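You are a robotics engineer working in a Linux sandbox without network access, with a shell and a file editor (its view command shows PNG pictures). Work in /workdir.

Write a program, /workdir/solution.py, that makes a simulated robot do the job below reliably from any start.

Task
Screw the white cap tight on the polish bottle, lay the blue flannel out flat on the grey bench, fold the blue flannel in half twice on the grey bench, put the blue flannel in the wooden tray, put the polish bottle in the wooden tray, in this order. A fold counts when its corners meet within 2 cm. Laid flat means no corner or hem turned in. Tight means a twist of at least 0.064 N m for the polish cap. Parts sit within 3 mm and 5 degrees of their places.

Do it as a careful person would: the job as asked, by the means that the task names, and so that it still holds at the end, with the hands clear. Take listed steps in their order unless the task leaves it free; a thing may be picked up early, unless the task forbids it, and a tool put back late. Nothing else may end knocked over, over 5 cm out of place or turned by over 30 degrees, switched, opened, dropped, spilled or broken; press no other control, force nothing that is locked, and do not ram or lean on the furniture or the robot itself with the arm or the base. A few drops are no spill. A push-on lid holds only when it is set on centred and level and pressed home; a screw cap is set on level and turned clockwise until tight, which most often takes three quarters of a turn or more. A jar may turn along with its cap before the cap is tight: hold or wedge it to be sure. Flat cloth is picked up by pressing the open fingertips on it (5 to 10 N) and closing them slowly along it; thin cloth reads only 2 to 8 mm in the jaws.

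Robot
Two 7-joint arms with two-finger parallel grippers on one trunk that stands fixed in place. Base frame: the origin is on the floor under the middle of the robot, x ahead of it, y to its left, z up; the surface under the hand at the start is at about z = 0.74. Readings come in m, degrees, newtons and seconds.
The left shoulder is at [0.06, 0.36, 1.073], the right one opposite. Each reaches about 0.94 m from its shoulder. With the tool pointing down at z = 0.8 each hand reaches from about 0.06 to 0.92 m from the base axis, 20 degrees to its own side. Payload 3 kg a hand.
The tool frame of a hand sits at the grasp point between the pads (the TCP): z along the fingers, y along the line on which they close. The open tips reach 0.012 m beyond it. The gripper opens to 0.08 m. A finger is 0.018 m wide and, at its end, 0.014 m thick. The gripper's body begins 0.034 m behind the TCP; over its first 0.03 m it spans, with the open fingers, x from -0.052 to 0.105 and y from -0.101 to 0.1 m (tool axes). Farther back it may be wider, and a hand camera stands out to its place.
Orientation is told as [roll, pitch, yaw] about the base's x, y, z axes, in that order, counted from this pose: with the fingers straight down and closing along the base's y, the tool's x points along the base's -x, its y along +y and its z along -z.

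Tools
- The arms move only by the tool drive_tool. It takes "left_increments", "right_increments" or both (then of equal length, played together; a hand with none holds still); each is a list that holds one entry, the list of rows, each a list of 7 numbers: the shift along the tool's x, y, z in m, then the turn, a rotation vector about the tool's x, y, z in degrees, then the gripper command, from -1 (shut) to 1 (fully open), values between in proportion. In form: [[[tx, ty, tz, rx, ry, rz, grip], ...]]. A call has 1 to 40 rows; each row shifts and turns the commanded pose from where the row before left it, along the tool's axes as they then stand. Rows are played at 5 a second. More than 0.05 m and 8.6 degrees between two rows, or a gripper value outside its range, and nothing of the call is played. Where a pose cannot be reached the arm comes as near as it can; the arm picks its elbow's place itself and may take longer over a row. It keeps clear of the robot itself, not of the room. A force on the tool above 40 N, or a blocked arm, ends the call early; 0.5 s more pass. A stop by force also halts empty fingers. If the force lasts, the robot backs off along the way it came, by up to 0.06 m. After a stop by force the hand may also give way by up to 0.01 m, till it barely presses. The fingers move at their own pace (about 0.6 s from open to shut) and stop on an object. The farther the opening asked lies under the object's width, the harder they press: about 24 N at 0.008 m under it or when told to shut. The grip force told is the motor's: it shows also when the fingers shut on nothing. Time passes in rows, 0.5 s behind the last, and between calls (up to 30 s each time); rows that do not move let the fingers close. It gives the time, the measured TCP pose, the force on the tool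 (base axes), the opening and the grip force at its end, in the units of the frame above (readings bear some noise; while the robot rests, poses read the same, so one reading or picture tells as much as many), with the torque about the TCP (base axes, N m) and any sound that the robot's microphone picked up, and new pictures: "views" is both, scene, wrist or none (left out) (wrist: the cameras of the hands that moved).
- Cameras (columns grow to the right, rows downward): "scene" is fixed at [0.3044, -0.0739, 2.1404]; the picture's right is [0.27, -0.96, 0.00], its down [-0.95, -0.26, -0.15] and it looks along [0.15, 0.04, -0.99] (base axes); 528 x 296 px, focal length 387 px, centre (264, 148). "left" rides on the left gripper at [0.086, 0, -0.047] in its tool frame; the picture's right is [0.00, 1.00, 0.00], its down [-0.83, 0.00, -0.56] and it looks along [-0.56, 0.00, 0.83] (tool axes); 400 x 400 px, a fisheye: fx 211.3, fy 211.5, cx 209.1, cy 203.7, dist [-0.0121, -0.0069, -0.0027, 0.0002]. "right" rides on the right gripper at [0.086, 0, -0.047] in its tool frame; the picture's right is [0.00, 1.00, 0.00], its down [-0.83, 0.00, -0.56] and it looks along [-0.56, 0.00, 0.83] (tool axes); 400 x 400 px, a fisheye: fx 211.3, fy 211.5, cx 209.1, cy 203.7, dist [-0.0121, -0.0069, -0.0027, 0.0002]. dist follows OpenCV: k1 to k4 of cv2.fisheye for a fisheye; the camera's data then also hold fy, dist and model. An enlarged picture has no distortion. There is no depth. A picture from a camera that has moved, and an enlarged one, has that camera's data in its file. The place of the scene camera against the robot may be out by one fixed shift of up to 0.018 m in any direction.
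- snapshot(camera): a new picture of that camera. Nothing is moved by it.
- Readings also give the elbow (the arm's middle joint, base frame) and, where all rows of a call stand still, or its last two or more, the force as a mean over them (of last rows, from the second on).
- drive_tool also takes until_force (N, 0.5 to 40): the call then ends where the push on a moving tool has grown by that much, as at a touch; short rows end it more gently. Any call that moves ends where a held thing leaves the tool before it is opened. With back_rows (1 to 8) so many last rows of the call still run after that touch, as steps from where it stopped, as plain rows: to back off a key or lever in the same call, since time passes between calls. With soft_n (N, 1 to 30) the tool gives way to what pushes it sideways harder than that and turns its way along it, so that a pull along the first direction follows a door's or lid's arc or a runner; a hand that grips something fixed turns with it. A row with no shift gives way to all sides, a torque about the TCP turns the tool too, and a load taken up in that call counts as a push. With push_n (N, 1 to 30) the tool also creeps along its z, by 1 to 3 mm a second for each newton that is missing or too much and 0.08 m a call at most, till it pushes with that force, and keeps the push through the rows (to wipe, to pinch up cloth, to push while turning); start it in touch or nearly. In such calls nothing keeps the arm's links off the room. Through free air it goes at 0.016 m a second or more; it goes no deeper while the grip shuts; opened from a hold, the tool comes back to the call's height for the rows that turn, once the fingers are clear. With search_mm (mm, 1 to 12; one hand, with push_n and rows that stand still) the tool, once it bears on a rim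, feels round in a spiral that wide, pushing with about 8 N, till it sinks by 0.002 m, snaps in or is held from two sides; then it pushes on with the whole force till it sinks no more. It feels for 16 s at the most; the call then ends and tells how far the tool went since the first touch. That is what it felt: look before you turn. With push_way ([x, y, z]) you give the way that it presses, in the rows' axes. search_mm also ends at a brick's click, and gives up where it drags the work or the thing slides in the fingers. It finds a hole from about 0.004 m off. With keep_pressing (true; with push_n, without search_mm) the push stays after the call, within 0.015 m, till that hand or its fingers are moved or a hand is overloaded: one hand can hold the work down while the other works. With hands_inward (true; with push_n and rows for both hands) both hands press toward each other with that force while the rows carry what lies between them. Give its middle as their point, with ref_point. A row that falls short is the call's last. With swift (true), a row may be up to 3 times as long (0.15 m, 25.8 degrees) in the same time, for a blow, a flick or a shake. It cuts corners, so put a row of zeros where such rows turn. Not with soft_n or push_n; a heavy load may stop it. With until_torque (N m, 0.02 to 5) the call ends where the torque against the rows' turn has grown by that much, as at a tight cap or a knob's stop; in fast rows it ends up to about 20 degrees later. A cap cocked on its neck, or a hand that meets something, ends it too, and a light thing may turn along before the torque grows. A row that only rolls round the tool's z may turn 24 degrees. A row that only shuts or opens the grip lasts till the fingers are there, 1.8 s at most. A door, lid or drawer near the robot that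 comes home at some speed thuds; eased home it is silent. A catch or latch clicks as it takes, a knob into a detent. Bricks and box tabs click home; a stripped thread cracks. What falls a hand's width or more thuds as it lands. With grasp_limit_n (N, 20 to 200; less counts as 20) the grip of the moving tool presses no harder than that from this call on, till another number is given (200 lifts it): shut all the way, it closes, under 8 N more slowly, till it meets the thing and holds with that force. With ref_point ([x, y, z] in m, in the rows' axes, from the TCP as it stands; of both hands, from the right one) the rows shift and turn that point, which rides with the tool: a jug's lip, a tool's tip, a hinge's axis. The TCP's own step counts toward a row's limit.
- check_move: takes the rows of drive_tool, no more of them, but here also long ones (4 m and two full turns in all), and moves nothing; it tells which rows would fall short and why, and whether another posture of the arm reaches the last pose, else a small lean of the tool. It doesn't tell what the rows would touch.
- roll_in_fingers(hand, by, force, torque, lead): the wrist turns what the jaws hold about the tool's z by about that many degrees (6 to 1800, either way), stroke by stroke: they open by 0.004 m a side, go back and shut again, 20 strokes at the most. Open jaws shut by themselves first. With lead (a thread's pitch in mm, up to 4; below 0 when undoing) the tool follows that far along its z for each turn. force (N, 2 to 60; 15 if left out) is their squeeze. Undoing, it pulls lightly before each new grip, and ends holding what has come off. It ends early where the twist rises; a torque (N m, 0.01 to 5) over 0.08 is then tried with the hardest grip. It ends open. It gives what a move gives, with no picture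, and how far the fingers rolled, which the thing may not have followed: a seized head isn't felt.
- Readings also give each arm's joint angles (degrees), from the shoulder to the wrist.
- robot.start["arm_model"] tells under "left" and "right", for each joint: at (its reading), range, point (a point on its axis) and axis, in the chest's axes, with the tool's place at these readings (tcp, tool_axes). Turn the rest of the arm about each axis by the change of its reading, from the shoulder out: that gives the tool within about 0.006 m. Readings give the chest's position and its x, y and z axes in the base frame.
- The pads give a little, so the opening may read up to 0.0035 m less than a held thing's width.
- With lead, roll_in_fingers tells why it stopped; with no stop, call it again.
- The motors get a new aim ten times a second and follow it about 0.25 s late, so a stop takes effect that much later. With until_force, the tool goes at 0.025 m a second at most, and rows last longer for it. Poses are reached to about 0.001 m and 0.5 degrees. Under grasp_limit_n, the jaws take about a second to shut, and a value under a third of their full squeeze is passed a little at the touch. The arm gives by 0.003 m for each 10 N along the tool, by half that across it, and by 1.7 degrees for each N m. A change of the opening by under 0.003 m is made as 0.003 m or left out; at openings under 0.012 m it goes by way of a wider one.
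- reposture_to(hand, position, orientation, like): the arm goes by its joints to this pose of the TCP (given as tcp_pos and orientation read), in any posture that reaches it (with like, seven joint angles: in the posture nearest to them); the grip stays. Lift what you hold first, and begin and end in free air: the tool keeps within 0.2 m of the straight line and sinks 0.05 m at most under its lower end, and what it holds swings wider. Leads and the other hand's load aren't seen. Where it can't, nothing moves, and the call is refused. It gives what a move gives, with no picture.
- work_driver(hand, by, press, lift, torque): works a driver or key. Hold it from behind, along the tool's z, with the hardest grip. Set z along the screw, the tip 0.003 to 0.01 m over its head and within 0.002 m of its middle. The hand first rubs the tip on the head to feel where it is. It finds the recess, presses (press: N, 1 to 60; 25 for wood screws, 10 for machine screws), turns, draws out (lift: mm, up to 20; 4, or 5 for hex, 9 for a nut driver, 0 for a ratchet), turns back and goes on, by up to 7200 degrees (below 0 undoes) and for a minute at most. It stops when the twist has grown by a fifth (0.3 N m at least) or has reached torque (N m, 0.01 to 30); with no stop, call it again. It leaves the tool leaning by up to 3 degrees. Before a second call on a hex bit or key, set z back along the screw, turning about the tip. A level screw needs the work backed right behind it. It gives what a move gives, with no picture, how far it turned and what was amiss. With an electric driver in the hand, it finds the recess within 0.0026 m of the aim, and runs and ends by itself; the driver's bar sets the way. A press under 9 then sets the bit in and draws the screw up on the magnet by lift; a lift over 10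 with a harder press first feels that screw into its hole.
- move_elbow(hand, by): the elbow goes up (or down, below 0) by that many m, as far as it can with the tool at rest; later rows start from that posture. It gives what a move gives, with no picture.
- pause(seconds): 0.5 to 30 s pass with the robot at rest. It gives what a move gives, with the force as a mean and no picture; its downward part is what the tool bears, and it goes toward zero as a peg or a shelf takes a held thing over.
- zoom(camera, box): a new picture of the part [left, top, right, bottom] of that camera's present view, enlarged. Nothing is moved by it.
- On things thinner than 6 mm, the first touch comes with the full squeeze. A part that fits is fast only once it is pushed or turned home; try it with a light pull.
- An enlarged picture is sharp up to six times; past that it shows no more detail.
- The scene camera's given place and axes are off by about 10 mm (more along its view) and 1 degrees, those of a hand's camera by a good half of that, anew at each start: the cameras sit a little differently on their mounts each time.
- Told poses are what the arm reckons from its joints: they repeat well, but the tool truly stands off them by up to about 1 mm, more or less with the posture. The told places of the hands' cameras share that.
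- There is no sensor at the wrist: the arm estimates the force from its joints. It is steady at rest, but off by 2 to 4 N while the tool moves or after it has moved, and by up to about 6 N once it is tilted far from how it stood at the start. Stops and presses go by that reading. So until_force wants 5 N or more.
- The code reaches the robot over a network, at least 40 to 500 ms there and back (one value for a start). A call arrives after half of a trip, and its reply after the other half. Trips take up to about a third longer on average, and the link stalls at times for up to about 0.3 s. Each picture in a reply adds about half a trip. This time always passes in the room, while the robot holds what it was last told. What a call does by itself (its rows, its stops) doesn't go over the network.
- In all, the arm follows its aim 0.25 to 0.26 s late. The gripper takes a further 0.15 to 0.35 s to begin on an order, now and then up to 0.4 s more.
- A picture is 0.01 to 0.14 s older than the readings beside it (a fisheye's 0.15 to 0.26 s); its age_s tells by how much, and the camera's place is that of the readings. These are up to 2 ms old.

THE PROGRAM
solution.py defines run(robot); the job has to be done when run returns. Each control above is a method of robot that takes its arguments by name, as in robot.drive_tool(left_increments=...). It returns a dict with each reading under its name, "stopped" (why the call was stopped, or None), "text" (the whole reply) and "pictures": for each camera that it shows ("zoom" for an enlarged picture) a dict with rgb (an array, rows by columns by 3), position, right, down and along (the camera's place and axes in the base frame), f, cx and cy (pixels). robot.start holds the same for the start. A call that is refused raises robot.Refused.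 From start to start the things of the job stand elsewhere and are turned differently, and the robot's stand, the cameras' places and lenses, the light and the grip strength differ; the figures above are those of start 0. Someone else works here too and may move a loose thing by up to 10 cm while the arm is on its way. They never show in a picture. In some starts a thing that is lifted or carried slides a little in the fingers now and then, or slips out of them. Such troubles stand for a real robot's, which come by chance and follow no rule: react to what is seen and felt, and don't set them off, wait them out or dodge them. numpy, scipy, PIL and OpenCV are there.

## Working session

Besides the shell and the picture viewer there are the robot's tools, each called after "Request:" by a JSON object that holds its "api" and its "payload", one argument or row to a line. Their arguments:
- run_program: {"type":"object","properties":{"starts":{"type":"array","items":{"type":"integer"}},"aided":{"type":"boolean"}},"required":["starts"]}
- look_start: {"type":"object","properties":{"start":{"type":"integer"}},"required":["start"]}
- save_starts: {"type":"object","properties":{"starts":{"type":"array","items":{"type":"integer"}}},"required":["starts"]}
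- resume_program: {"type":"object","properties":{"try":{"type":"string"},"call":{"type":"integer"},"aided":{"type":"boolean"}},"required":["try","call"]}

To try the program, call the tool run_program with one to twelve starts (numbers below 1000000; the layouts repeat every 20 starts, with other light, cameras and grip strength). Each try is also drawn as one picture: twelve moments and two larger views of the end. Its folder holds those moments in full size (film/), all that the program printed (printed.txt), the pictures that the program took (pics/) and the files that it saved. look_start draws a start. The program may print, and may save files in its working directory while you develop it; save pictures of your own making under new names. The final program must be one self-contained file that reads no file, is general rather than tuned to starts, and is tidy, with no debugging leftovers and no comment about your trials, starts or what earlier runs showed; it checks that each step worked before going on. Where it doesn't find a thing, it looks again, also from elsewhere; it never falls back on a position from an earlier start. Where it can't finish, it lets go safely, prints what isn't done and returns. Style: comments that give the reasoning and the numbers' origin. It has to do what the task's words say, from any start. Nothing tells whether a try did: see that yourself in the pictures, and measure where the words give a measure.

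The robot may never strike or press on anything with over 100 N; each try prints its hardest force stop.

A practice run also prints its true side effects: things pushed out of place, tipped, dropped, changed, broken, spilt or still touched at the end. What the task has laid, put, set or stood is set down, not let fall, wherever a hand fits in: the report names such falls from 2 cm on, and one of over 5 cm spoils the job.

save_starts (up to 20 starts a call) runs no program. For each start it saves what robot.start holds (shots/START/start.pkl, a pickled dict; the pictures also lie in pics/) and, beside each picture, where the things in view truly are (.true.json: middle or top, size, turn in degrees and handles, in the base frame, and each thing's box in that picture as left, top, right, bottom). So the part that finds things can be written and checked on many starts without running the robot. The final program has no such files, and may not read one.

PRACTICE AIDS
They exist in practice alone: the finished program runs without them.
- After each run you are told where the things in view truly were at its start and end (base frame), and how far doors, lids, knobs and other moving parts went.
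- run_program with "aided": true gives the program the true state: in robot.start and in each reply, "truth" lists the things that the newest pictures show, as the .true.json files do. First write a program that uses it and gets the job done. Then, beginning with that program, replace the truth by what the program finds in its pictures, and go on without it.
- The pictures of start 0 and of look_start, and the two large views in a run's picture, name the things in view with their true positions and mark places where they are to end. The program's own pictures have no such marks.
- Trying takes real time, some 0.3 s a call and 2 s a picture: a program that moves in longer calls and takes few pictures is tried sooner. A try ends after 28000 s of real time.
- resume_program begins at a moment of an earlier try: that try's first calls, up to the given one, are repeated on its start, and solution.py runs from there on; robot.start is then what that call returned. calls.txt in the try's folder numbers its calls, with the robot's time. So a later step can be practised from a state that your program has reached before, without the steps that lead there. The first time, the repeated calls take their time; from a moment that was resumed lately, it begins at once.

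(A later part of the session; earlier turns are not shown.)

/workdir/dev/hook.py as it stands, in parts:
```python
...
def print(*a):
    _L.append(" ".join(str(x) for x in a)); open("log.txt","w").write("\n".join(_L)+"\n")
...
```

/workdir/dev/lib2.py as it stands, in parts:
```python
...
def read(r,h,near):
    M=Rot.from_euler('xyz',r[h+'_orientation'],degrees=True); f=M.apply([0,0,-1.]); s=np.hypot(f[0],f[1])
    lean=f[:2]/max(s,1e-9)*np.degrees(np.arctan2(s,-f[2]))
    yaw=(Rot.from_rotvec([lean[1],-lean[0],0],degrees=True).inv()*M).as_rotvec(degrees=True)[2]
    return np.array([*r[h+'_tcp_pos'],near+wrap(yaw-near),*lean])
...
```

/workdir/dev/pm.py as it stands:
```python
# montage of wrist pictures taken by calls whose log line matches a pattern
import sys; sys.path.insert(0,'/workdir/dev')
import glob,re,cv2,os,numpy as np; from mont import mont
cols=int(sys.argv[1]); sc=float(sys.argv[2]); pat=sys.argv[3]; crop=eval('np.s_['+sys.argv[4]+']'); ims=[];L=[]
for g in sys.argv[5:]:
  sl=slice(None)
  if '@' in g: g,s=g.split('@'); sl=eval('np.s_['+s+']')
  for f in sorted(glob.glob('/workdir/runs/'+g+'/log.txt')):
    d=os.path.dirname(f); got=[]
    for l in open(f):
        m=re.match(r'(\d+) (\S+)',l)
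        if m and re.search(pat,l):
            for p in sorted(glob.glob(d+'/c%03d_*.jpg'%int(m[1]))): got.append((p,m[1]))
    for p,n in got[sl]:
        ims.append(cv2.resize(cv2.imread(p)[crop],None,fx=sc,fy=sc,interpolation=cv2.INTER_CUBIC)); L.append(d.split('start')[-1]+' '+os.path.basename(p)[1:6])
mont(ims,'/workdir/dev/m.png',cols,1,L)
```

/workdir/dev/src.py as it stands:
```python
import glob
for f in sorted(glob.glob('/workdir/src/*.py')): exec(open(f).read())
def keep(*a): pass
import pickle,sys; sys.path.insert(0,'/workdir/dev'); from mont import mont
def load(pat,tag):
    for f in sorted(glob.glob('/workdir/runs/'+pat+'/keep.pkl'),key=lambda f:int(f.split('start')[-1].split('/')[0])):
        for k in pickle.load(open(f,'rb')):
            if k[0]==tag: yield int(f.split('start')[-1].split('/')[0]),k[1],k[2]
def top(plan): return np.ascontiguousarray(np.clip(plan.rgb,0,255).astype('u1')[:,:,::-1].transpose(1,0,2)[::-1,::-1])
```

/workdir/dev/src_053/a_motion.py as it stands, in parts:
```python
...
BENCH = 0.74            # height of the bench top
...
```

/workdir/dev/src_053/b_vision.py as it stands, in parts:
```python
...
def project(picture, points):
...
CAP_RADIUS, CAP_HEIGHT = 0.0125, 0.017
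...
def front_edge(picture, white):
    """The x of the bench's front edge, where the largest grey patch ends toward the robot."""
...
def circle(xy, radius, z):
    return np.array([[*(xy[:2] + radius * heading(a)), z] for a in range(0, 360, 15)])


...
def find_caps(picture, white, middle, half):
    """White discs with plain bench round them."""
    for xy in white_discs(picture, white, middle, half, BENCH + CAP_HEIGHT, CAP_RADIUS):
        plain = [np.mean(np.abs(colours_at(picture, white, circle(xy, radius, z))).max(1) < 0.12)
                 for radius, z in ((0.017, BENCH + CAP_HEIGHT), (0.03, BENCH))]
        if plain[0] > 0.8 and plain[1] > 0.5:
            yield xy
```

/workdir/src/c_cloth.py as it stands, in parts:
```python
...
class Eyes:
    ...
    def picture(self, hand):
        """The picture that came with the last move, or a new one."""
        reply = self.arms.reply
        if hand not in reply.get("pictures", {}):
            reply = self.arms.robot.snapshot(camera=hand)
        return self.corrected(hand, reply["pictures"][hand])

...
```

```bash
cd /workdir; python3 dev/st.py '05[789]*' '.' 'variant' | cut -c1-170; python3 dev/pm.py 6 0.6 'by_spine|survey' ':,:' '05[789]*@1:'
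```

```text
== 058_start290
 fold2   0.26 top21 z3,11,11,1 (4,-5) (1,-12) (1,-6) at (586,-346) MAX 15 w79.5
  # variant (0.046, 5, 0, 0.812, 1)
 touch   0.27 top21 z3,11,12,1 (4,-5) (1,-12) (1,-6) at (586,-346) MAX 15 w45.5
 scoop   0.22 top63 z3,14,10,1 (4,-4) (0,-9) (6,16) at (588,-331) MAX 26 w3.2
 half    0.2 top87 z3,13,12,1 (4,-4) (0,-8) (6,15) at (591,-227) MAX 23 w3.2
 down    0.23 top57 z9,18,15,6 (4,-2) (2,-2) (18,31) at (598,-126) MAX 36 w3.2
 tray    0.27 top27 z9,19,15,6 (5,-2) (2,-2) (18,30) at (598,-125) MAX 36 w36.2
== 059_start290
 fold2   0.26 top21 z3,11,11,1 (4,-5) (1,-12) (1,-6) at (586,-346) MAX 15 w79.5
  # variant (0.07, 3, 0, 0.812, 1)
 touch   0.26 top21 z3,11,12,1 (4,-5) (1,-12) (1,-6) at (586,-346) MAX 15 w69.6
 scoop   0.22 top53 z3,13,11,1 (4,-4) (0,-8) (-2,2) at (586,-325) MAX 14 w6.7
 half    0.19 top92 z3,11,10,1 (4,-4) (0,-8) (-1,2) at (587,-221) MAX 12 w6.7
 down    0.22 top50 z9,19,18,6 (4,-1) (1,-1) (3,12) at (592,-131) MAX 17 w6.7
 tray    0.25 top33 z9,19,18,6 (5,-1) (2,-1) (4,11) at (591,-128) MAX 16 w35.7
== 057_start290
 fold2   0.26 top21 z3,11,11,1 (4,-5) (1,-12) (1,-6) at (586,-346) MAX 15 w79.5
  # variant (0.036, 5, 0, 0.812, 1)
 touch   0.27 top21 z3,11,11,1 (4,-5) (1,-12) (1,-6) at (586,-346) MAX 15 w36.2
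 scoop   0.24 top39 z3,12,12,1 (4,-5) (1,-11) (-1,-2) at (585,-331) MAX 15 w7.0
 half    0.23 top79 z3,12,10,1 (3,-4) (-2,-10) (-2,0) at (574,-234) MAX 15 w7.0
 down    0.25 top36 z8,18,18,6 (3,-3) (-1,-7) (0,6) at (583,-125) MAX 13 w7.2
 tray    0.26 top29 z8,18,17,6 (4,-2) (-1,-7) (1,6) at (583,-122) MAX 13 w36.2
```

View /workdir/dev/m.png

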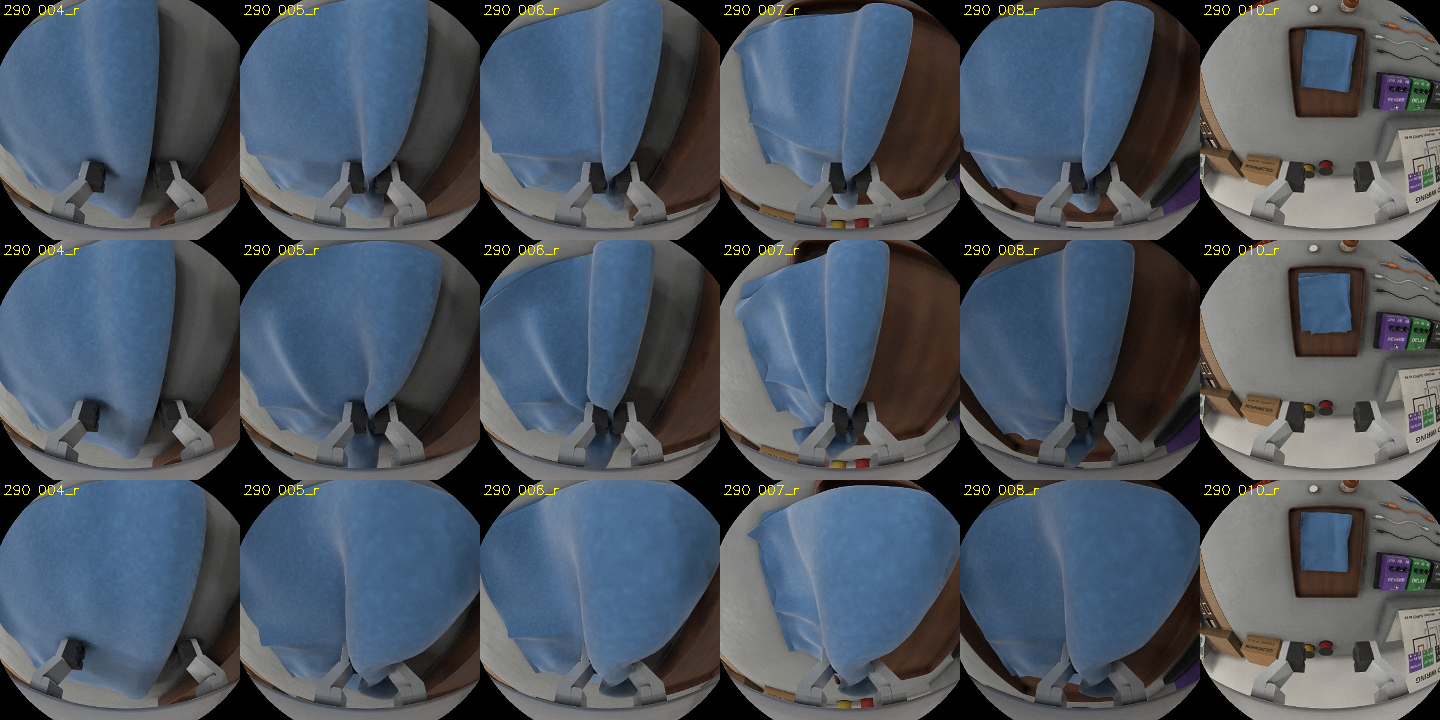

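```bash
cd /workdir; cat dev/t9.py dev/t10.py dev/t11.py dev/t12.py dev/keeps.py; ls runs | tr '\n' ' ' | cut -c1-1500; ls runs/030_start*/keep.pkl | head -20; grep -v '^S' $(ls -d runs/030_start* | head -1)/log.txt | cut -c1-200 | sed -n 8,50p
```

```text
exec(open('/workdir/dev/src.py').read())
ims=[];L=[]
for s,(rgb,org,out),T in load('033*','look'):
    f=T['blue flannel']
    if not 0.49<f['lies_open']<0.53: continue
    C=np.array(f['own_corners'])
    if np.linalg.norm(C[0]-C[3])>0.05: continue
    for a,b in((0,3),(1,2)):
        c=((C[a,:2]+C[b,:2])/2-org)*1000; x,y=int(c[0])-35,int(c[1])-25
        p=np.pad(rgb,((60,60),(60,60),(0,0)))[y+60:y+130,x+60:x+130]; im=cv2.resize(np.ascontiguousarray(p[:,:,::-1].transpose(1,0,2)[::-1,::-1]),None,fx=3,fy=3,interpolation=cv2.INTER_CUBIC)
        for i in(a,b):
            q=(C[i,:2]-org)*1000-[x,y]; cv2.circle(im,(int((70-q[1])*3),int((70-q[0])*3)),2,(0,0,255) if i<2 else (0,255,0),-1)
        ims.append(im); L.append(str(s))
mont(ims,'/workdir/dev/m.png',7,1,L)
import sys; sys.path.insert(0,'/workdir/dev')
import cv2,glob,re; from mont import mont
ims=[];L=[]
for s in (70,49):
    d=f'/workdir/runs/031_start{s}'
    ns=[int(l.split()[0]) for l in open(d+'/log.txt') if re.match(r'\d+ (fold_again|scoop)',l)]
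    fs=[f for n in ns for f in glob.glob(d+'/c%03d_right.jpg'%n)][1:5]
    for f in fs: ims.append(cv2.resize(cv2.imread(f)[150:350,110:310],None,fx=1.5,fy=1.5,interpolation=cv2.INTER_CUBIC)); L.append(f[-14:-9])
    z=sorted(glob.glob(d+'/c*_zoom.jpg'))[-2]; ims.append(cv2.resize(cv2.imread(z),(300,300))); L.append('zoom')
mont(ims,'/workdir/dev/m.png',5,1,L)
import glob,re,ast,numpy as np
rows=[]
for f in sorted(glob.glob('/workdir/runs/0[3][1-9]*/log.txt')):
    L=open(f).read().split('\n'); C=None; P={}; H=None
    for l in L:
        m=re.match(r'S (\w+) (\[\[.*\]\])',l)
        if m and m[1] in('flat','look'): C=np.array(ast.literal_eval(m[2]))[:,:2]*1000; P={}; Z=np.array(ast.literal_eval(m[2]))[:,2]*1000
        k=re.match(r'\d+ fold_once\S+ \S+ ([lr])(\[.*?\]).*stopped in',l)
        if k: P[k[1]]=np.array(ast.literal_eval(k[2]))[:2]*1000
        if m and m[1]=='hang' and H is None: H=np.array(ast.literal_eval(m[2]))*1000
        if m and m[1]=='fold1' and len(P)==2:
            D=np.array(ast.literal_eval(m[2]))*1000
            o=np.argsort([(np.degrees(np.arctan2(*(p-C.mean(0))[::-1]))-90)%360 for p in C]); C=C[o]; D=D[o]
            H=H[o] if H is not None else D*0
            hems=C[0]+C[3]-C[1]-C[2]; u=C[2]+C[3]-C[0]-C[1]; sk=hems@u/np.linalg.norm(u)/np.linalg.norm(hems)
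            for h,a,b in(('l',0,3),('r',1,2)):
                u=(C[b]-C[a]); n=np.linalg.norm(u); u/=n
                rows.append((round((P[h]-(C[a]+C[b])/2)@u,1),round((P[h]-C[a])@u,1),h,f.split('/')[-2],round(n),round(H[a,2]-H[b,2]),np.round(D[a,:2]-D[b,:2]).tolist(),round(sk,3)))
            break
for h in 'lr':
  for r in sorted(r for r in rows if r[2]==h): print(*r)
exec(open('/workdir/dev/src.py').read())
ims=[];L=[];seen=set()
for s,(rgb,org,out),T in load('03[134]*','look'):
    f=T['blue flannel']
    if f['lies_open']<0.6 or out is None: continue
    sh=Sheet(out)
    if abs(sh.width-.311)>0.015: continue
    C=np.array(f['own_corners'])
    for k in (2,3):
        key=(s,k,tuple(np.round(C[:,:2].mean(0),2)))
        if sh.gaps[k]<0.0105 or sh.gaps[k]>0.04 or key in seen: continue
        seen.add(key); g=sh.corners[k]; i=np.linalg.norm(C[:,:2]-g,axis=1).argmin(); way=unit(sh.middle-g)
        c=(g+0.022*way-org)*1000; x,y=int(c[0])-35,int(c[1])-35
        p=np.pad(rgb,((60,60),(60,60),(0,0)))[y+60:y+130,x+60:x+130]; im=cv2.resize(np.ascontiguousarray(p[:,:,::-1].transpose(1,0,2)[::-1,::-1]),None,fx=2.4,fy=2.4,interpolation=cv2.INTER_CUBIC)
        q=(C[i,:2]-org)*1000-[x,y]; cv2.circle(im,(int((70-q[1])*2.4),int((70-q[0])*2.4)),2,(0,0,255),-1)
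        ims.append(im); L.append('%s g%d d%d z%d'%(s,1000*sh.gaps[k],1000*(C[i,:2]-g)@way,1000*C[i,2]-740))
mont(ims,'/workdir/dev/m.png',9,1,L)
import sys; sys.path.insert(0,'/workdir/dev')
import pickle,glob,cv2,numpy as np; from mont import mont
cols=int(sys.argv[1]); size=int(sys.argv[2]); tags=sys.argv[3].split(','); ims=[];L=[]
for pat in sys.argv[4:]:
  sl=slice(None)
  if '@' in pat: pat,s=pat.split('@'); sl=eval('np.s_['+s+']')
  for f in sorted(glob.glob('/workdir/runs/'+pat+'/keep.pkl')):
    for k,(tag,th,T) in [e for e in enumerate(pickle.load(open(f,'rb'))) if e[1][0] in tags][sl]:
        rgb,org,out=th[:3]; g=th[3] if len(th)>3 else 0.001; im=rgb[:,:,::-1].copy(); H,W=im.shape[:2]
        im=np.ascontiguousarray(im.transpose(1,0,2)[::-1,::-1]); sc=size/max(H,W); im=cv2.resize(im,None,fx=sc,fy=sc,interpolation=cv2.INTER_AREA if sc<1 else cv2.INTER_CUBIC)
        px=lambda p:(int((H-(p[1]-org[1])/g)*sc),int((W-(p[0]-org[0])/g)*sc))
        if out is not None:
            for p in out[::8]: cv2.circle(im,px(p),0,(0,255,255),1)
        if 'blue flannel' in T:
            for i,p in enumerate(T['blue flannel']['own_corners']): cv2.circle(im,px(p),3,(0,0,255),1); cv2.putText(im,str(i),tuple(np.add(px(p),(-14+7*i,14))),0,0.33,(0,0,255))
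        ims.append(im);L.append(f.split('/')[-2].replace('start','')+' %d %s'%(k,tag)+(' %.2f'%T['blue flannel']['lies_open'] if 'blue flannel' in T else ''))
mont(ims,'/workdir/dev/m.png',cols,1,L)
002_start0 003_start0 004_start0 005_start0 006_start0 007_start0 008_start0 009_start0 010_start9 011_start20 011_start21 011_start22 011_start23 011_start24 011_start25 011_start26 011_start27 011_start28 011_start29 012_start12 012_start14 012_start18 012_start2 012_start5 012_start9 013_start12 013_start14 013_start18 013_start2 013_start5 013_start9 015_start109 015_start29 015_start49 015_start69 015_start89 015_start9 016_start9 017_start49 018_start109 019_start0 020_start114 020_start34 020_start48 020_start5 020_start75 020_start85 021_start29 021_start49 021_start9 022_start109 022_start14 022_start29 022_start54 022_start69 022_start94 023_start109 023_start14 023_start29 023_start54 023_start69 023_start94 024_start28 024_start48 024_start8 025_start114 025_start14 025_start34 025_start54 025_start74 025_start94 026_start114 026_start134 026_start14 026_start154 026_start174 026_start194 026_start214 026_start234 026_start34 026_start54 026_start74 026_start94 027_start114 027_start134 027_start14 027_start154 027_start174 027_start194 027_start214 027_start234 027_start34 027_start54 027_start74 027_start94 028_start114 028_start134 028_start14 028_start154 028_start174 028_start194 028_start214 028_start234 028_start34 028_start54 028_start74 028_start94 029_start114 029_start134 029_start14 029_start154 029_start174 029_start194 029_start214 029_start234 029_start34 029_start54 029_start74 029_start94 030_start0 030_start11 030_start12 030_start15 030_start16 
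runs/030_start0/keep.pkl
runs/030_start11/keep.pkl
runs/030_start12/keep.pkl
runs/030_start15/keep.pkl
runs/030_start16/keep.pkl
runs/030_start17/keep.pkl
runs/030_start19/keep.pkl
runs/030_start2/keep.pkl
runs/030_start3/keep.pkl
runs/030_start4/keep.pkl
runs/030_start6/keep.pkl
runs/030_start8/keep.pkl
9 survey:412 t18+2.4(3) l[0.653, -0.013, 1.113][0, 0, 0] w79.9 F[0, 0, 0]  
10 run:690 t20+1.1(1) r[0.401, -0.55, 1.0][0, 0, 0] w79.9 F[0, 0, 0]  
# hand left dist 0.155 -90.0
11 run:693 t23+3.9(5) l[0.393, -0.018, 0.841][0, 0, -90] w59.9 F[0, -2, 2]  
12 run:694 t26+2.8(4) l[0.394, -0.018, 0.8][0, 0, -90] w59.9 F[1, -1, 1]  
13 run:696 t28+1.4(1) l[0.394, -0.018, 0.8][0, 0, -90] w46.1 F[1, 0, 1]  
14 run:697 t30+2.8(3) l[0.395, -0.02, 0.755][0, 0, -90] w46.1 F[0, -1, 1]  
15 run:698 t32+1.9(3) l[0.395, -0.02, 0.756][0, 0, -90] w24.5 F[0, -1, 1]  
16 run:698 t34+1.7(3) l[0.394, -0.019, 0.89][0, 0, -90] w24.5 F[3, 0, 1]  
17 run:700 t36+2.2(4) l[0.394, -0.02, 0.89][0, 0, 46] w24.5 F[-1, 1, 0]  
18 run:701 t38+1.8(4) l[0.396, -0.175, 0.89][0, 0, 47] w24.5 F[2, 0, 1]  
19 run:703 t40+1.8(3) l[0.394, -0.174, 0.862][0, 0, 47] w24.5 F[1, -2, 2]  
20 run:704 t58+17.9(36) l[0.395, -0.172, 0.849][0, 0, 48] w23.9 F[0, -3, 10]  the left tool went since the first touch: [-0.0001, 0.0023, -0.0015]
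22 run:710 t63+5.4(12) l[0.394, -0.172, 0.847][0, 0, 116] w23.9 F[1, -1, 12]  
# torque [-0.06, 0.22, 0.04]
23 run:707 t65+1.9(3) l[0.394, -0.172, 0.847][0, 0, 116] w40.0 F[2, 0, 2]  
24 run:707 t66+1.0(1) l[0.394, -0.17, 0.844][0, 0, 116] w40.0 F[2, 0, 1]  
25 run:708 t70+3.8(4) l[0.395, -0.17, 0.845][0, 0, 47] w40.0 F[1, 0, 1]  
26 run:708 t71+0.9(1) l[0.394, -0.17, 0.847][0, 0, 46] w40.0 F[1, -1, 2]  
27 run:708 t72+1.4(2) l[0.394, -0.17, 0.847][0, 0, 46] w23.9 F[1, -1, 2]  
28 run:710 t77+4.8(13) l[0.394, -0.171, 0.845][0, 0, 117] w23.9 F[0, -1, 13]  
# torque [0.0, 0.06, -0.16]
29 run:707 t79+2.0(3) l[0.394, -0.171, 0.844][0, 0, 117] w40.0 F[1, -2, 0]  
30 run:707 t80+1.0(1) l[0.394, -0.17, 0.841][0, 0, 117] w40.0 F[0, -2, -1]  
31 run:708 t84+3.7(4) l[0.394, -0.17, 0.842][0, 0, 48] w40.0 F[2, 0, 2]  
32 run:708 t85+1.0(2) l[0.393, -0.17, 0.846][0, 0, 47] w40.0 F[1, 0, 0]  
33 run:708 t86+1.4(2) l[0.393, -0.17, 0.847][0, 0, 47] w24.5 F[1, 0, 1]  
34 run:710 t91+4.8(12) l[0.394, -0.171, 0.845][0, 0, 117] w23.8 F[1, 0, 13]  
# torque [-0.16, -0.02, 0.01]
35 run:707 t93+1.9(4) l[0.394, -0.171, 0.845][0, 0, 117] w39.8 F[0, 0, 2]  
36 run:707 t94+0.9(1) l[0.393, -0.17, 0.844][0, 0, 117] w39.8 F[0, 0, 1]  
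37 run:708 t97+3.8(5) l[0.393, -0.17, 0.844][0, 0, 47] w39.8 F[1, -1, 0]  
38 run:708 t98+1.0(2) l[0.393, -0.169, 0.846][0, 0, 47] w39.8 F[1, -2, 1]  
39 run:708 t100+1.3(2) l[0.393, -0.169, 0.846][0, 0, 46] w24.1 F[1, -2, 1]  
40 run:710 t103+3.2(8) l[0.396, -0.174, 0.842][-1, -1, -12] w24.1 F[2, -1, 27]  
# torque [-0.07, 0.1, 0.03]
41 run:707 t105+2.0(3) l[0.396, -0.174, 0.842][-1, -1, -12] w40.1 F[1, -1, -1]  
42 run:707 t107+1.8(2) l[0.393, -0.17, 0.831][0, 0, -13] w40.5 F[2, -1, 7]  
43 run:708 t109+2.2(4) l[0.394, -0.17, 0.831][0, 0, 47] w40.0 F[2, -1, 3] stopped in row 3 (left hand): the held thing left the tool; the commanded pose is now the measured one 
FAILED stopped in row 3 (left hand): the held thing left the tool; the commanded pose is now the measured one
```

```bash
cd /workdir; for s in 0 2 3 11 15 17; do echo "== $s"; grep -E '^S cap|torque|since the first|FAILED' runs/030_start$s/log.txt | cut -c1-150 | sed 's/.*went since/went since/'; done; ls runs/030_start2 | grep -v jpg; tail -n 5 runs/030_start2/printed.txt
```

```text
== 0
went since the first touch: [-0.0001, 0.0023, -0.0015]
S cap [0.395, -0.172, 0.844] [0.836, 0.853] bot [0.394, -0.173, 0.792] -125.0 1 rel 3.0
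S cap [0.395, -0.172, 0.842] [0.833, 0.85] bot [0.394, -0.172, 0.792] -127.0 0 rel 74.0
# torque [-0.06, 0.22, 0.04]
S cap [0.395, -0.172, 0.84] [0.831, 0.848] bot [0.395, -0.172, 0.792] -177.0 0 rel 193.0
# torque [0.0, 0.06, -0.16]
S cap [0.394, -0.171, 0.84] [0.831, 0.848] bot [0.394, -0.171, 0.792] -92.0 0 rel 191.0
# torque [-0.16, -0.02, 0.01]
S cap [0.396, -0.174, 0.84] [0.831, 0.848] bot [0.396, -0.174, 0.792] -153.0 0 rel 191.0
# torque [-0.07, 0.1, 0.03]
FAILED stopped in row 3 (left hand): the held thing left the tool; the commanded pose is now the measured one
== 2
went since the first touch: [0.0001, 0.0023, 0.0002]
S cap [0.555, 0.047, 0.748] [0.74, 0.757] bot [0.516, -0.015, 0.792] 173.0 1 rel 353.0
S cap [0.555, 0.047, 0.748] [0.74, 0.757] bot [0.518, -0.013, 0.792] -88.0 0 rel 254.0
# torque [-0.03, -0.17, 0.02]
S cap [0.555, 0.047, 0.748] [0.74, 0.757] bot [0.516, -0.013, 0.792] -13.0 0 rel 179.0
# torque [0.08, -0.22, 0.1]
S cap [0.555, 0.047, 0.748] [0.74, 0.757] bot [0.517, -0.014, 0.792] 58.0 0 rel 108.0
# torque [-0.02, -0.16, 0.02]
S cap [0.555, 0.047, 0.748] [0.74, 0.757] bot [0.519, -0.016, 0.792] 0.0 0 rel 166.0
# torque [0.14, -0.11, 0.19]
S cap [0.555, 0.047, 0.748] [0.74, 0.757] bot [0.527, -0.016, 0.792] -24.0 0 rel 190.0
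# torque [0.08, -0.24, 0.15]
S cap [0.555, 0.047, 0.748] [0.74, 0.757] bot [0.526, -0.016, 0.792] -24.0 0 rel 190.0
== 3
went since the first touch: [0.0005, 0.0005, -0.0008]
S cap [0.442, 0.303, 0.844] [0.836, 0.853] bot [0.441, 0.303, 0.792] -132.0 1 rel 70.0
S cap [0.442, 0.303, 0.842] [0.833, 0.85] bot [0.442, 0.303, 0.792] -138.0 0 rel 146.0
# torque [-0.07, 0.04, 0.0]
S cap [0.442, 0.303, 0.84] [0.831, 0.848] bot [0.442, 0.303, 0.792] 176.0 0 rel 263.0
# torque [-0.16, 0.23, 0.05]
S cap [0.442, 0.304, 0.84] [0.831, 0.848] bot [0.442, 0.304, 0.792] -110.0 0 rel 259.0
# torque [-0.21, 0.16, -0.02]
S cap [0.443, 0.303, 0.84] [0.831, 0.848] bot [0.443, 0.303, 0.792] -162.0 0 rel 252.0
# torque [-0.1, 0.28, 0.18]
S cap [0.448, 0.307, 0.84] [0.831, 0.848] bot [0.448, 0.307, 0.792] 151.0 0 rel 252.0
# torque [0.14, 0.32, 0.03]
S cap [0.449, 0.307, 0.84] [0.831, 0.848] bot [0.449, 0.307, 0.792] 151.0 0 rel 252.0
== 11
went since the first touch: [0.0005, 0.0021, 0.0003]
S cap [0.437, 0.119, 0.748] [0.74, 0.757] bot [0.545, -0.061, 0.792] 103.0 1 rel 42.0
S cap [0.437, 0.119, 0.748] [0.74, 0.757] bot [0.55, -0.06, 0.792] -156.0 0 rel 301.0
# torque [0.07, 0.04, -0.17]
S cap [0.437, 0.119, 0.748] [0.74, 0.757] bot [0.549, -0.06, 0.792] -78.0 0 rel 223.0
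# torque [-0.05, 0.13, -0.01]
S cap [0.437, 0.119, 0.748] [0.74, 0.757] bot [0.548, -0.06, 0.792] -9.0 0 rel 154.0
# torque [-0.13, -0.06, -0.05]
S cap [0.437, 0.119, 0.748] [0.74, 0.757] bot [0.549, -0.062, 0.792] -68.0 0 rel 213.0
# torque [-0.01, 0.19, -0.05]
S cap [0.437, 0.119, 0.748] [0.74, 0.757] bot [0.553, -0.06, 0.792] -63.0 0 rel 208.0
# torque [-0.04, -0.04, 0.11]
S cap [0.437, 0.119, 0.748] [0.74, 0.757] bot [0.553, -0.061, 0.792] -64.0 0 rel 209.0
== 15
FAILED a pose was out of reach
== 17
went since the first touch: [0.002, -0.0018, -0.0015]
S cap [0.342, 0.037, 0.844] [0.835, 0.853] bot [0.342, 0.037, 0.792] -87.0 1 rel 265.0
S cap [0.342, 0.036, 0.842] [0.833, 0.85] bot [0.342, 0.036, 0.792] -90.0 0 rel 339.0
# torque [0.19, -0.08, 0.13]
S cap [0.341, 0.037, 0.84] [0.831, 0.848] bot [0.341, 0.037, 0.792] -146.0 0 rel 106.0
# torque [0.14, -0.05, 0.16]
S cap [0.343, 0.036, 0.84] [0.831, 0.848] bot [0.343, 0.036, 0.792] -71.0 0 rel 107.0
# torque [0.08, -0.19, 0.04]
S cap [0.344, 0.034, 0.84] [0.831, 0.848] bot [0.344, 0.033, 0.792] -125.0 0 rel 107.0
# torque [0.19, -0.09, 0.23]
S cap [0.357, 0.033, 0.84] [0.831, 0.848] bot [0.358, 0.033, 0.792] -169.0 0 rel 107.0
# torque [0.42, -0.3, 0.07]
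S cap [0.358, 0.033, 0.84] [0.831, 0.848] bot [0.358, 0.033, 0.792] -169.0 0 rel 107.0
calls.txt
film
film.png
keep.pkl
log.txt
pics
printed.txt
solution.py
```

```bash
cd /workdir; cat dev/src.py; grep -h "run:7[01]" runs/030_start2/log.txt | grep -o " w[0-9.]*" | tr -d '\n'; echo; for s in 3 4 6 12 16 17 19 2 11; do echo -n "$s: "; grep -E "stopped in row.*force on the tool changed" runs/030_start$s/log.txt | tail -1 | cut -c1-80; done
cat > dev/t15.py <<'E'
exec(open('/workdir/dev/src.py').read())
def feats(picture,white,xy):
    def level(r,z):
        px=project(picture,circle(xy,r,z)).astype('f4')[None]
        return np.median(cv2.remap(picture['rgb'],px[...,0],px[...,1],cv2.INTER_LINEAR)[0].mean(1))
    return level(0.005,BENCH+CAP_HEIGHT),level(0.03,BENCH),np.median(picture['rgb'][100:300,100:300])
for s,th,T in load('030*','over'):
    pics,white=th; front=T['grey bench']['top'][0]-.435; cap=np.array(T['polish cap']['centre'][:2]) if 'polish cap' in T else np.array([.44,.05]); ty=T['care tray']['top'][1]
    print(s,'front %.2f'%front,[round(1000*(front_edge(pics[h],white[h])-front)) for h in HANDS],end=' ')
    for h in HANDS:
        for xy in find_caps(pics[h],white[h],(front+0.14,ty-0.02),0.33):
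            d,sr,m=feats(pics[h],white[h],xy); e=np.linalg.norm(xy-cap)
            print('|',h[0],'OK%d'%(1000*e) if e<0.02 else 'dx%.2f dy%.2f'%(xy[0]-front,xy[1]-ty),'%.2f %.2f'%(d/sr,d/m),end='')
    print()
for s,th,T in load('030*','cap'):
    p,w,q=th; cap=np.array(T['polish cap']['centre'][:2])
    print(s,round(q[2],2),'moved %d'%(1000*np.linalg.norm(cap-q[:2])),[(np.round(1000*(xy-cap),1).tolist(),'%.2f %.2f'%(lambda d,sr,m:(d/sr,d/m))(*feats(p,w,xy))) for xy in find_caps(p,w,q[:2],0.06)])
E
python3 dev/t15.py
```

```text
import glob
for f in sorted(glob.glob('/workdir/src/*.py')): exec(open(f).read())
def keep(*a): pass
import pickle,sys; sys.path.insert(0,'/workdir/dev'); from mont import mont
def load(pat,tag):
    for f in sorted(glob.glob('/workdir/runs/'+pat+'/keep.pkl'),key=lambda f:int(f.split('start')[-1].split('/')[0])):
        for k in pickle.load(open(f,'rb')):
            if k[0]==tag: yield int(f.split('start')[-1].split('/')[0]),k[1],k[2]
def top(plan): return np.ascontiguousarray(np.clip(plan.rgb,0,255).astype('u1')[:,:,::-1].transpose(1,0,2)[::-1,::-1])
 w0.0 w0.0 w0.0 w0.0 w w0.0 w40.0 w40.0 w40.0 w40.0 w18.8 w18.8 w39.6 w39.6 w39.6 w39.6 w18.8 w18.8 w39.6 w39.6 w39.6 w39.6 w18.8 w18.8 w39.6 w40.0 w40.0 w39.6 w18.8 w18.8 w39.6 w0.0 w0.0 w w69.6 w69.6 w80.0
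3: 49 run:712 t114+1.4(2) l[0.44, 0.305, 0.861][0, 1, 36] w0.0 F[2, -1, 0] stopped 
4: 49 run:712 t116+2.7(4) l[0.368, -0.097, 0.861][0, 0, 48] w0.0 F[0, 0, 2] stopped
6: 12: 16: 17: 49 run:712 t106+1.2(2) l[0.341, 0.037, 0.861][0, 1, -4] w0.0 F[0, 0, -1] stopped
19: 2: 49 run:712 t128+1.7(2) l[0.516, -0.015, 0.856][0, 1, 6] w0.0 F[1, 0, 1] stopped 
11: 49 run:712 t109+1.7(2) l[0.547, -0.058, 0.856][0, 1, 4] w0.0 F[-1, 0, -1] stoppe
0 front 0.31 [-6, -4] | l OK1 1.66 2.28| l dx-0.05 dy0.10 1.17 0.42| l dx-0.07 dy0.07 1.38 0.58| r OK2 1.65 1.61| r dx-0.06 dy-0.17 1.21 0.44| r dx-0.05 dy-0.15 1.06 0.32| r dx-0.05 dy-0.14 1.10 0.31
2 front 0.36 [-4, -7] | l OK2 1.70 1.70| l dx-0.09 dy0.01 1.08 0.37| l dx-0.10 dy0.03 1.10 0.35| l dx-0.10 dy0.00 0.99 0.38| l dx-0.12 dy-0.03 1.31 0.49| l dx-0.12 dy0.05 1.05 0.32| r OK2 1.71 1.32| r dx-0.11 dy-0.27 1.05 0.38| r dx-0.11 dy-0.26 1.17 0.34| r dx-0.10 dy-0.23 1.07 0.29| r dx-0.10 dy-0.22 1.10 0.29| r dx-0.10 dy-0.24 0.95 0.29
3 front 0.41 [-10, -8] | l OK2 1.62 2.04| l dx-0.15 dy-0.02 1.10 0.44| l dx-0.15 dy0.00 1.11 0.36| l dx-0.16 dy0.01 0.94 0.33| l dx-0.12 dy0.01 1.34 0.47| r OK7 1.62 1.54| r dx-0.15 dy-0.26 1.20 0.31| r dx-0.16 dy-0.29 1.07 0.35| r dx-0.12 dy-0.26 1.17 0.36
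4 front 0.31 [-6, -10] | l OK2 1.65 2.04| l dx-0.05 dy0.12 1.17 0.40| l dx-0.05 dy0.14 1.03 0.37| l dx-0.04 dy0.10 1.17 0.42| l dx-0.06 dy0.08 1.31 0.56| r OK3 1.74 1.61| r dx-0.05 dy-0.13 1.15 0.31| r dx-0.07 dy-0.18 1.08 0.42| r dx-0.05 dy-0.15 1.06 0.32
6 front 0.26 [-2, -8] | l OK3 1.64 1.90| l dx-0.01 dy0.12 0.93 0.57| r dx-0.03 dy-0.13 0.97 0.50
8 front 0.26 [-2, -6] 
11 front 0.41 [-10, -12] | l OK1 1.63 1.70| l dx-0.15 dy-0.03 0.99 0.40| l dx-0.15 dy-0.01 1.08 0.36| l dx0.14 dy0.17 1.47 1.48| r OK3 1.58 1.36| r dx-0.15 dy-0.25 1.03 0.26| r dx-0.15 dy-0.27 1.11 0.30| r dx-0.15 dy-0.25 1.01 0.26| r dx-0.16 dy-0.29 1.11 0.32| r OK12 1.36 1.19
12 front 0.41 [-8, -12] | l OK5 1.57 2.04| l dx-0.14 dy0.08 1.17 0.42| l dx-0.15 dy0.11 1.01 0.36| r OK6 1.59 1.46| r dx-0.17 dy-0.20 1.34 0.41| r dx0.15 dy0.15 1.28 0.99| r dx-0.15 dy-0.17 1.22 0.29| r dx-0.12 dy-0.16 1.25 0.37
15 front 0.26 [-4, -2] | l OK2 1.65 1.95| r dx-0.03 dy-0.33 0.81 0.30
16 front 0.41 [-14, -12] | l OK3 1.63 2.18| l dx-0.15 dy0.18 1.13 0.43| l dx-0.15 dy0.19 1.16 0.42| l dx-0.17 dy0.15 1.24 0.58| l dx-0.16 dy0.21 1.11 0.38| l dx-0.16 dy0.16 1.00 0.49| r OK2 1.65 1.63| r dx-0.16 dy-0.09 1.33 0.43| r dx-0.15 dy-0.06 1.13 0.33| r dx-0.15 dy-0.07 1.01 0.33| r dx-0.12 dy-0.06 1.24 0.43
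17 front 0.26 [-6, -6] | l dx-0.02 dy0.08 0.97 0.65| r OK2 1.60 1.71| r dx-0.02 dy-0.16 0.96 0.46
19 front 0.36 [-4, -9] | l OK3 1.70 1.98| l dx-0.10 dy0.11 1.12 0.40| l dx-0.11 dy0.14 1.08 0.37| l dx-0.10 dy0.10 0.97 0.41| l dx-0.07 dy0.10 1.16 0.56| l dx-0.11 dy0.08 0.96 0.44| l dx0.15 dy0.20 1.28 1.39| r OK1 1.59 1.54| r dx-0.12 dy-0.17 1.05 0.42| r OK10 1.50 1.51| r dx-0.11 dy-0.13 1.11 0.30
0 0.84 moved 1 [([-0.4, -0.5], '1.69 1.69')]
0 0.8 moved 0 [([-0.5, 0.5], '1.68 1.71')]
2 0.84 moved 1 [([-0.2, -0.1], '1.60 1.55')]
2 0.8 moved 55 []
3 0.84 moved 0 [([0.3, -0.6], '1.51 1.55')]
3 0.8 moved 0 [([-0.3, -1.5], '1.52 1.51')]
4 0.84 moved 1 [([0.3, -2.1], '1.68 1.71')]
4 0.8 moved 0 [([0.3, -2.8], '1.67 1.69')]
6 0.84 moved 0 [([-0.5, 2.1], '1.69 1.79')]
6 0.8 moved 59 []
8 0.84 moved 2 []
8 0.8 moved 0 []
11 0.84 moved 1 [([-1.0, -1.0], '1.61 1.55')]
11 0.8 moved 89 []
12 0.84 moved 0 [([0.5, -3.1], '1.61 1.62')]
12 0.8 moved 0 [([-0.3, -3.3], '1.58 1.54')]
16 0.84 moved 0 [([-0.0, 0.5], '1.63 1.76')]
16 0.8 moved 0 [([-0.3, 1.1], '1.54 1.53')]
17 0.84 moved 0 [([0.8, -1.2], '1.57 1.59')]
17 0.8 moved 0 [([0.4, -1.2], '1.54 1.57')]
19 0.84 moved 2 [([-2.5, 1.3], '1.70 1.74')]
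19 0.8 moved 0 []
```

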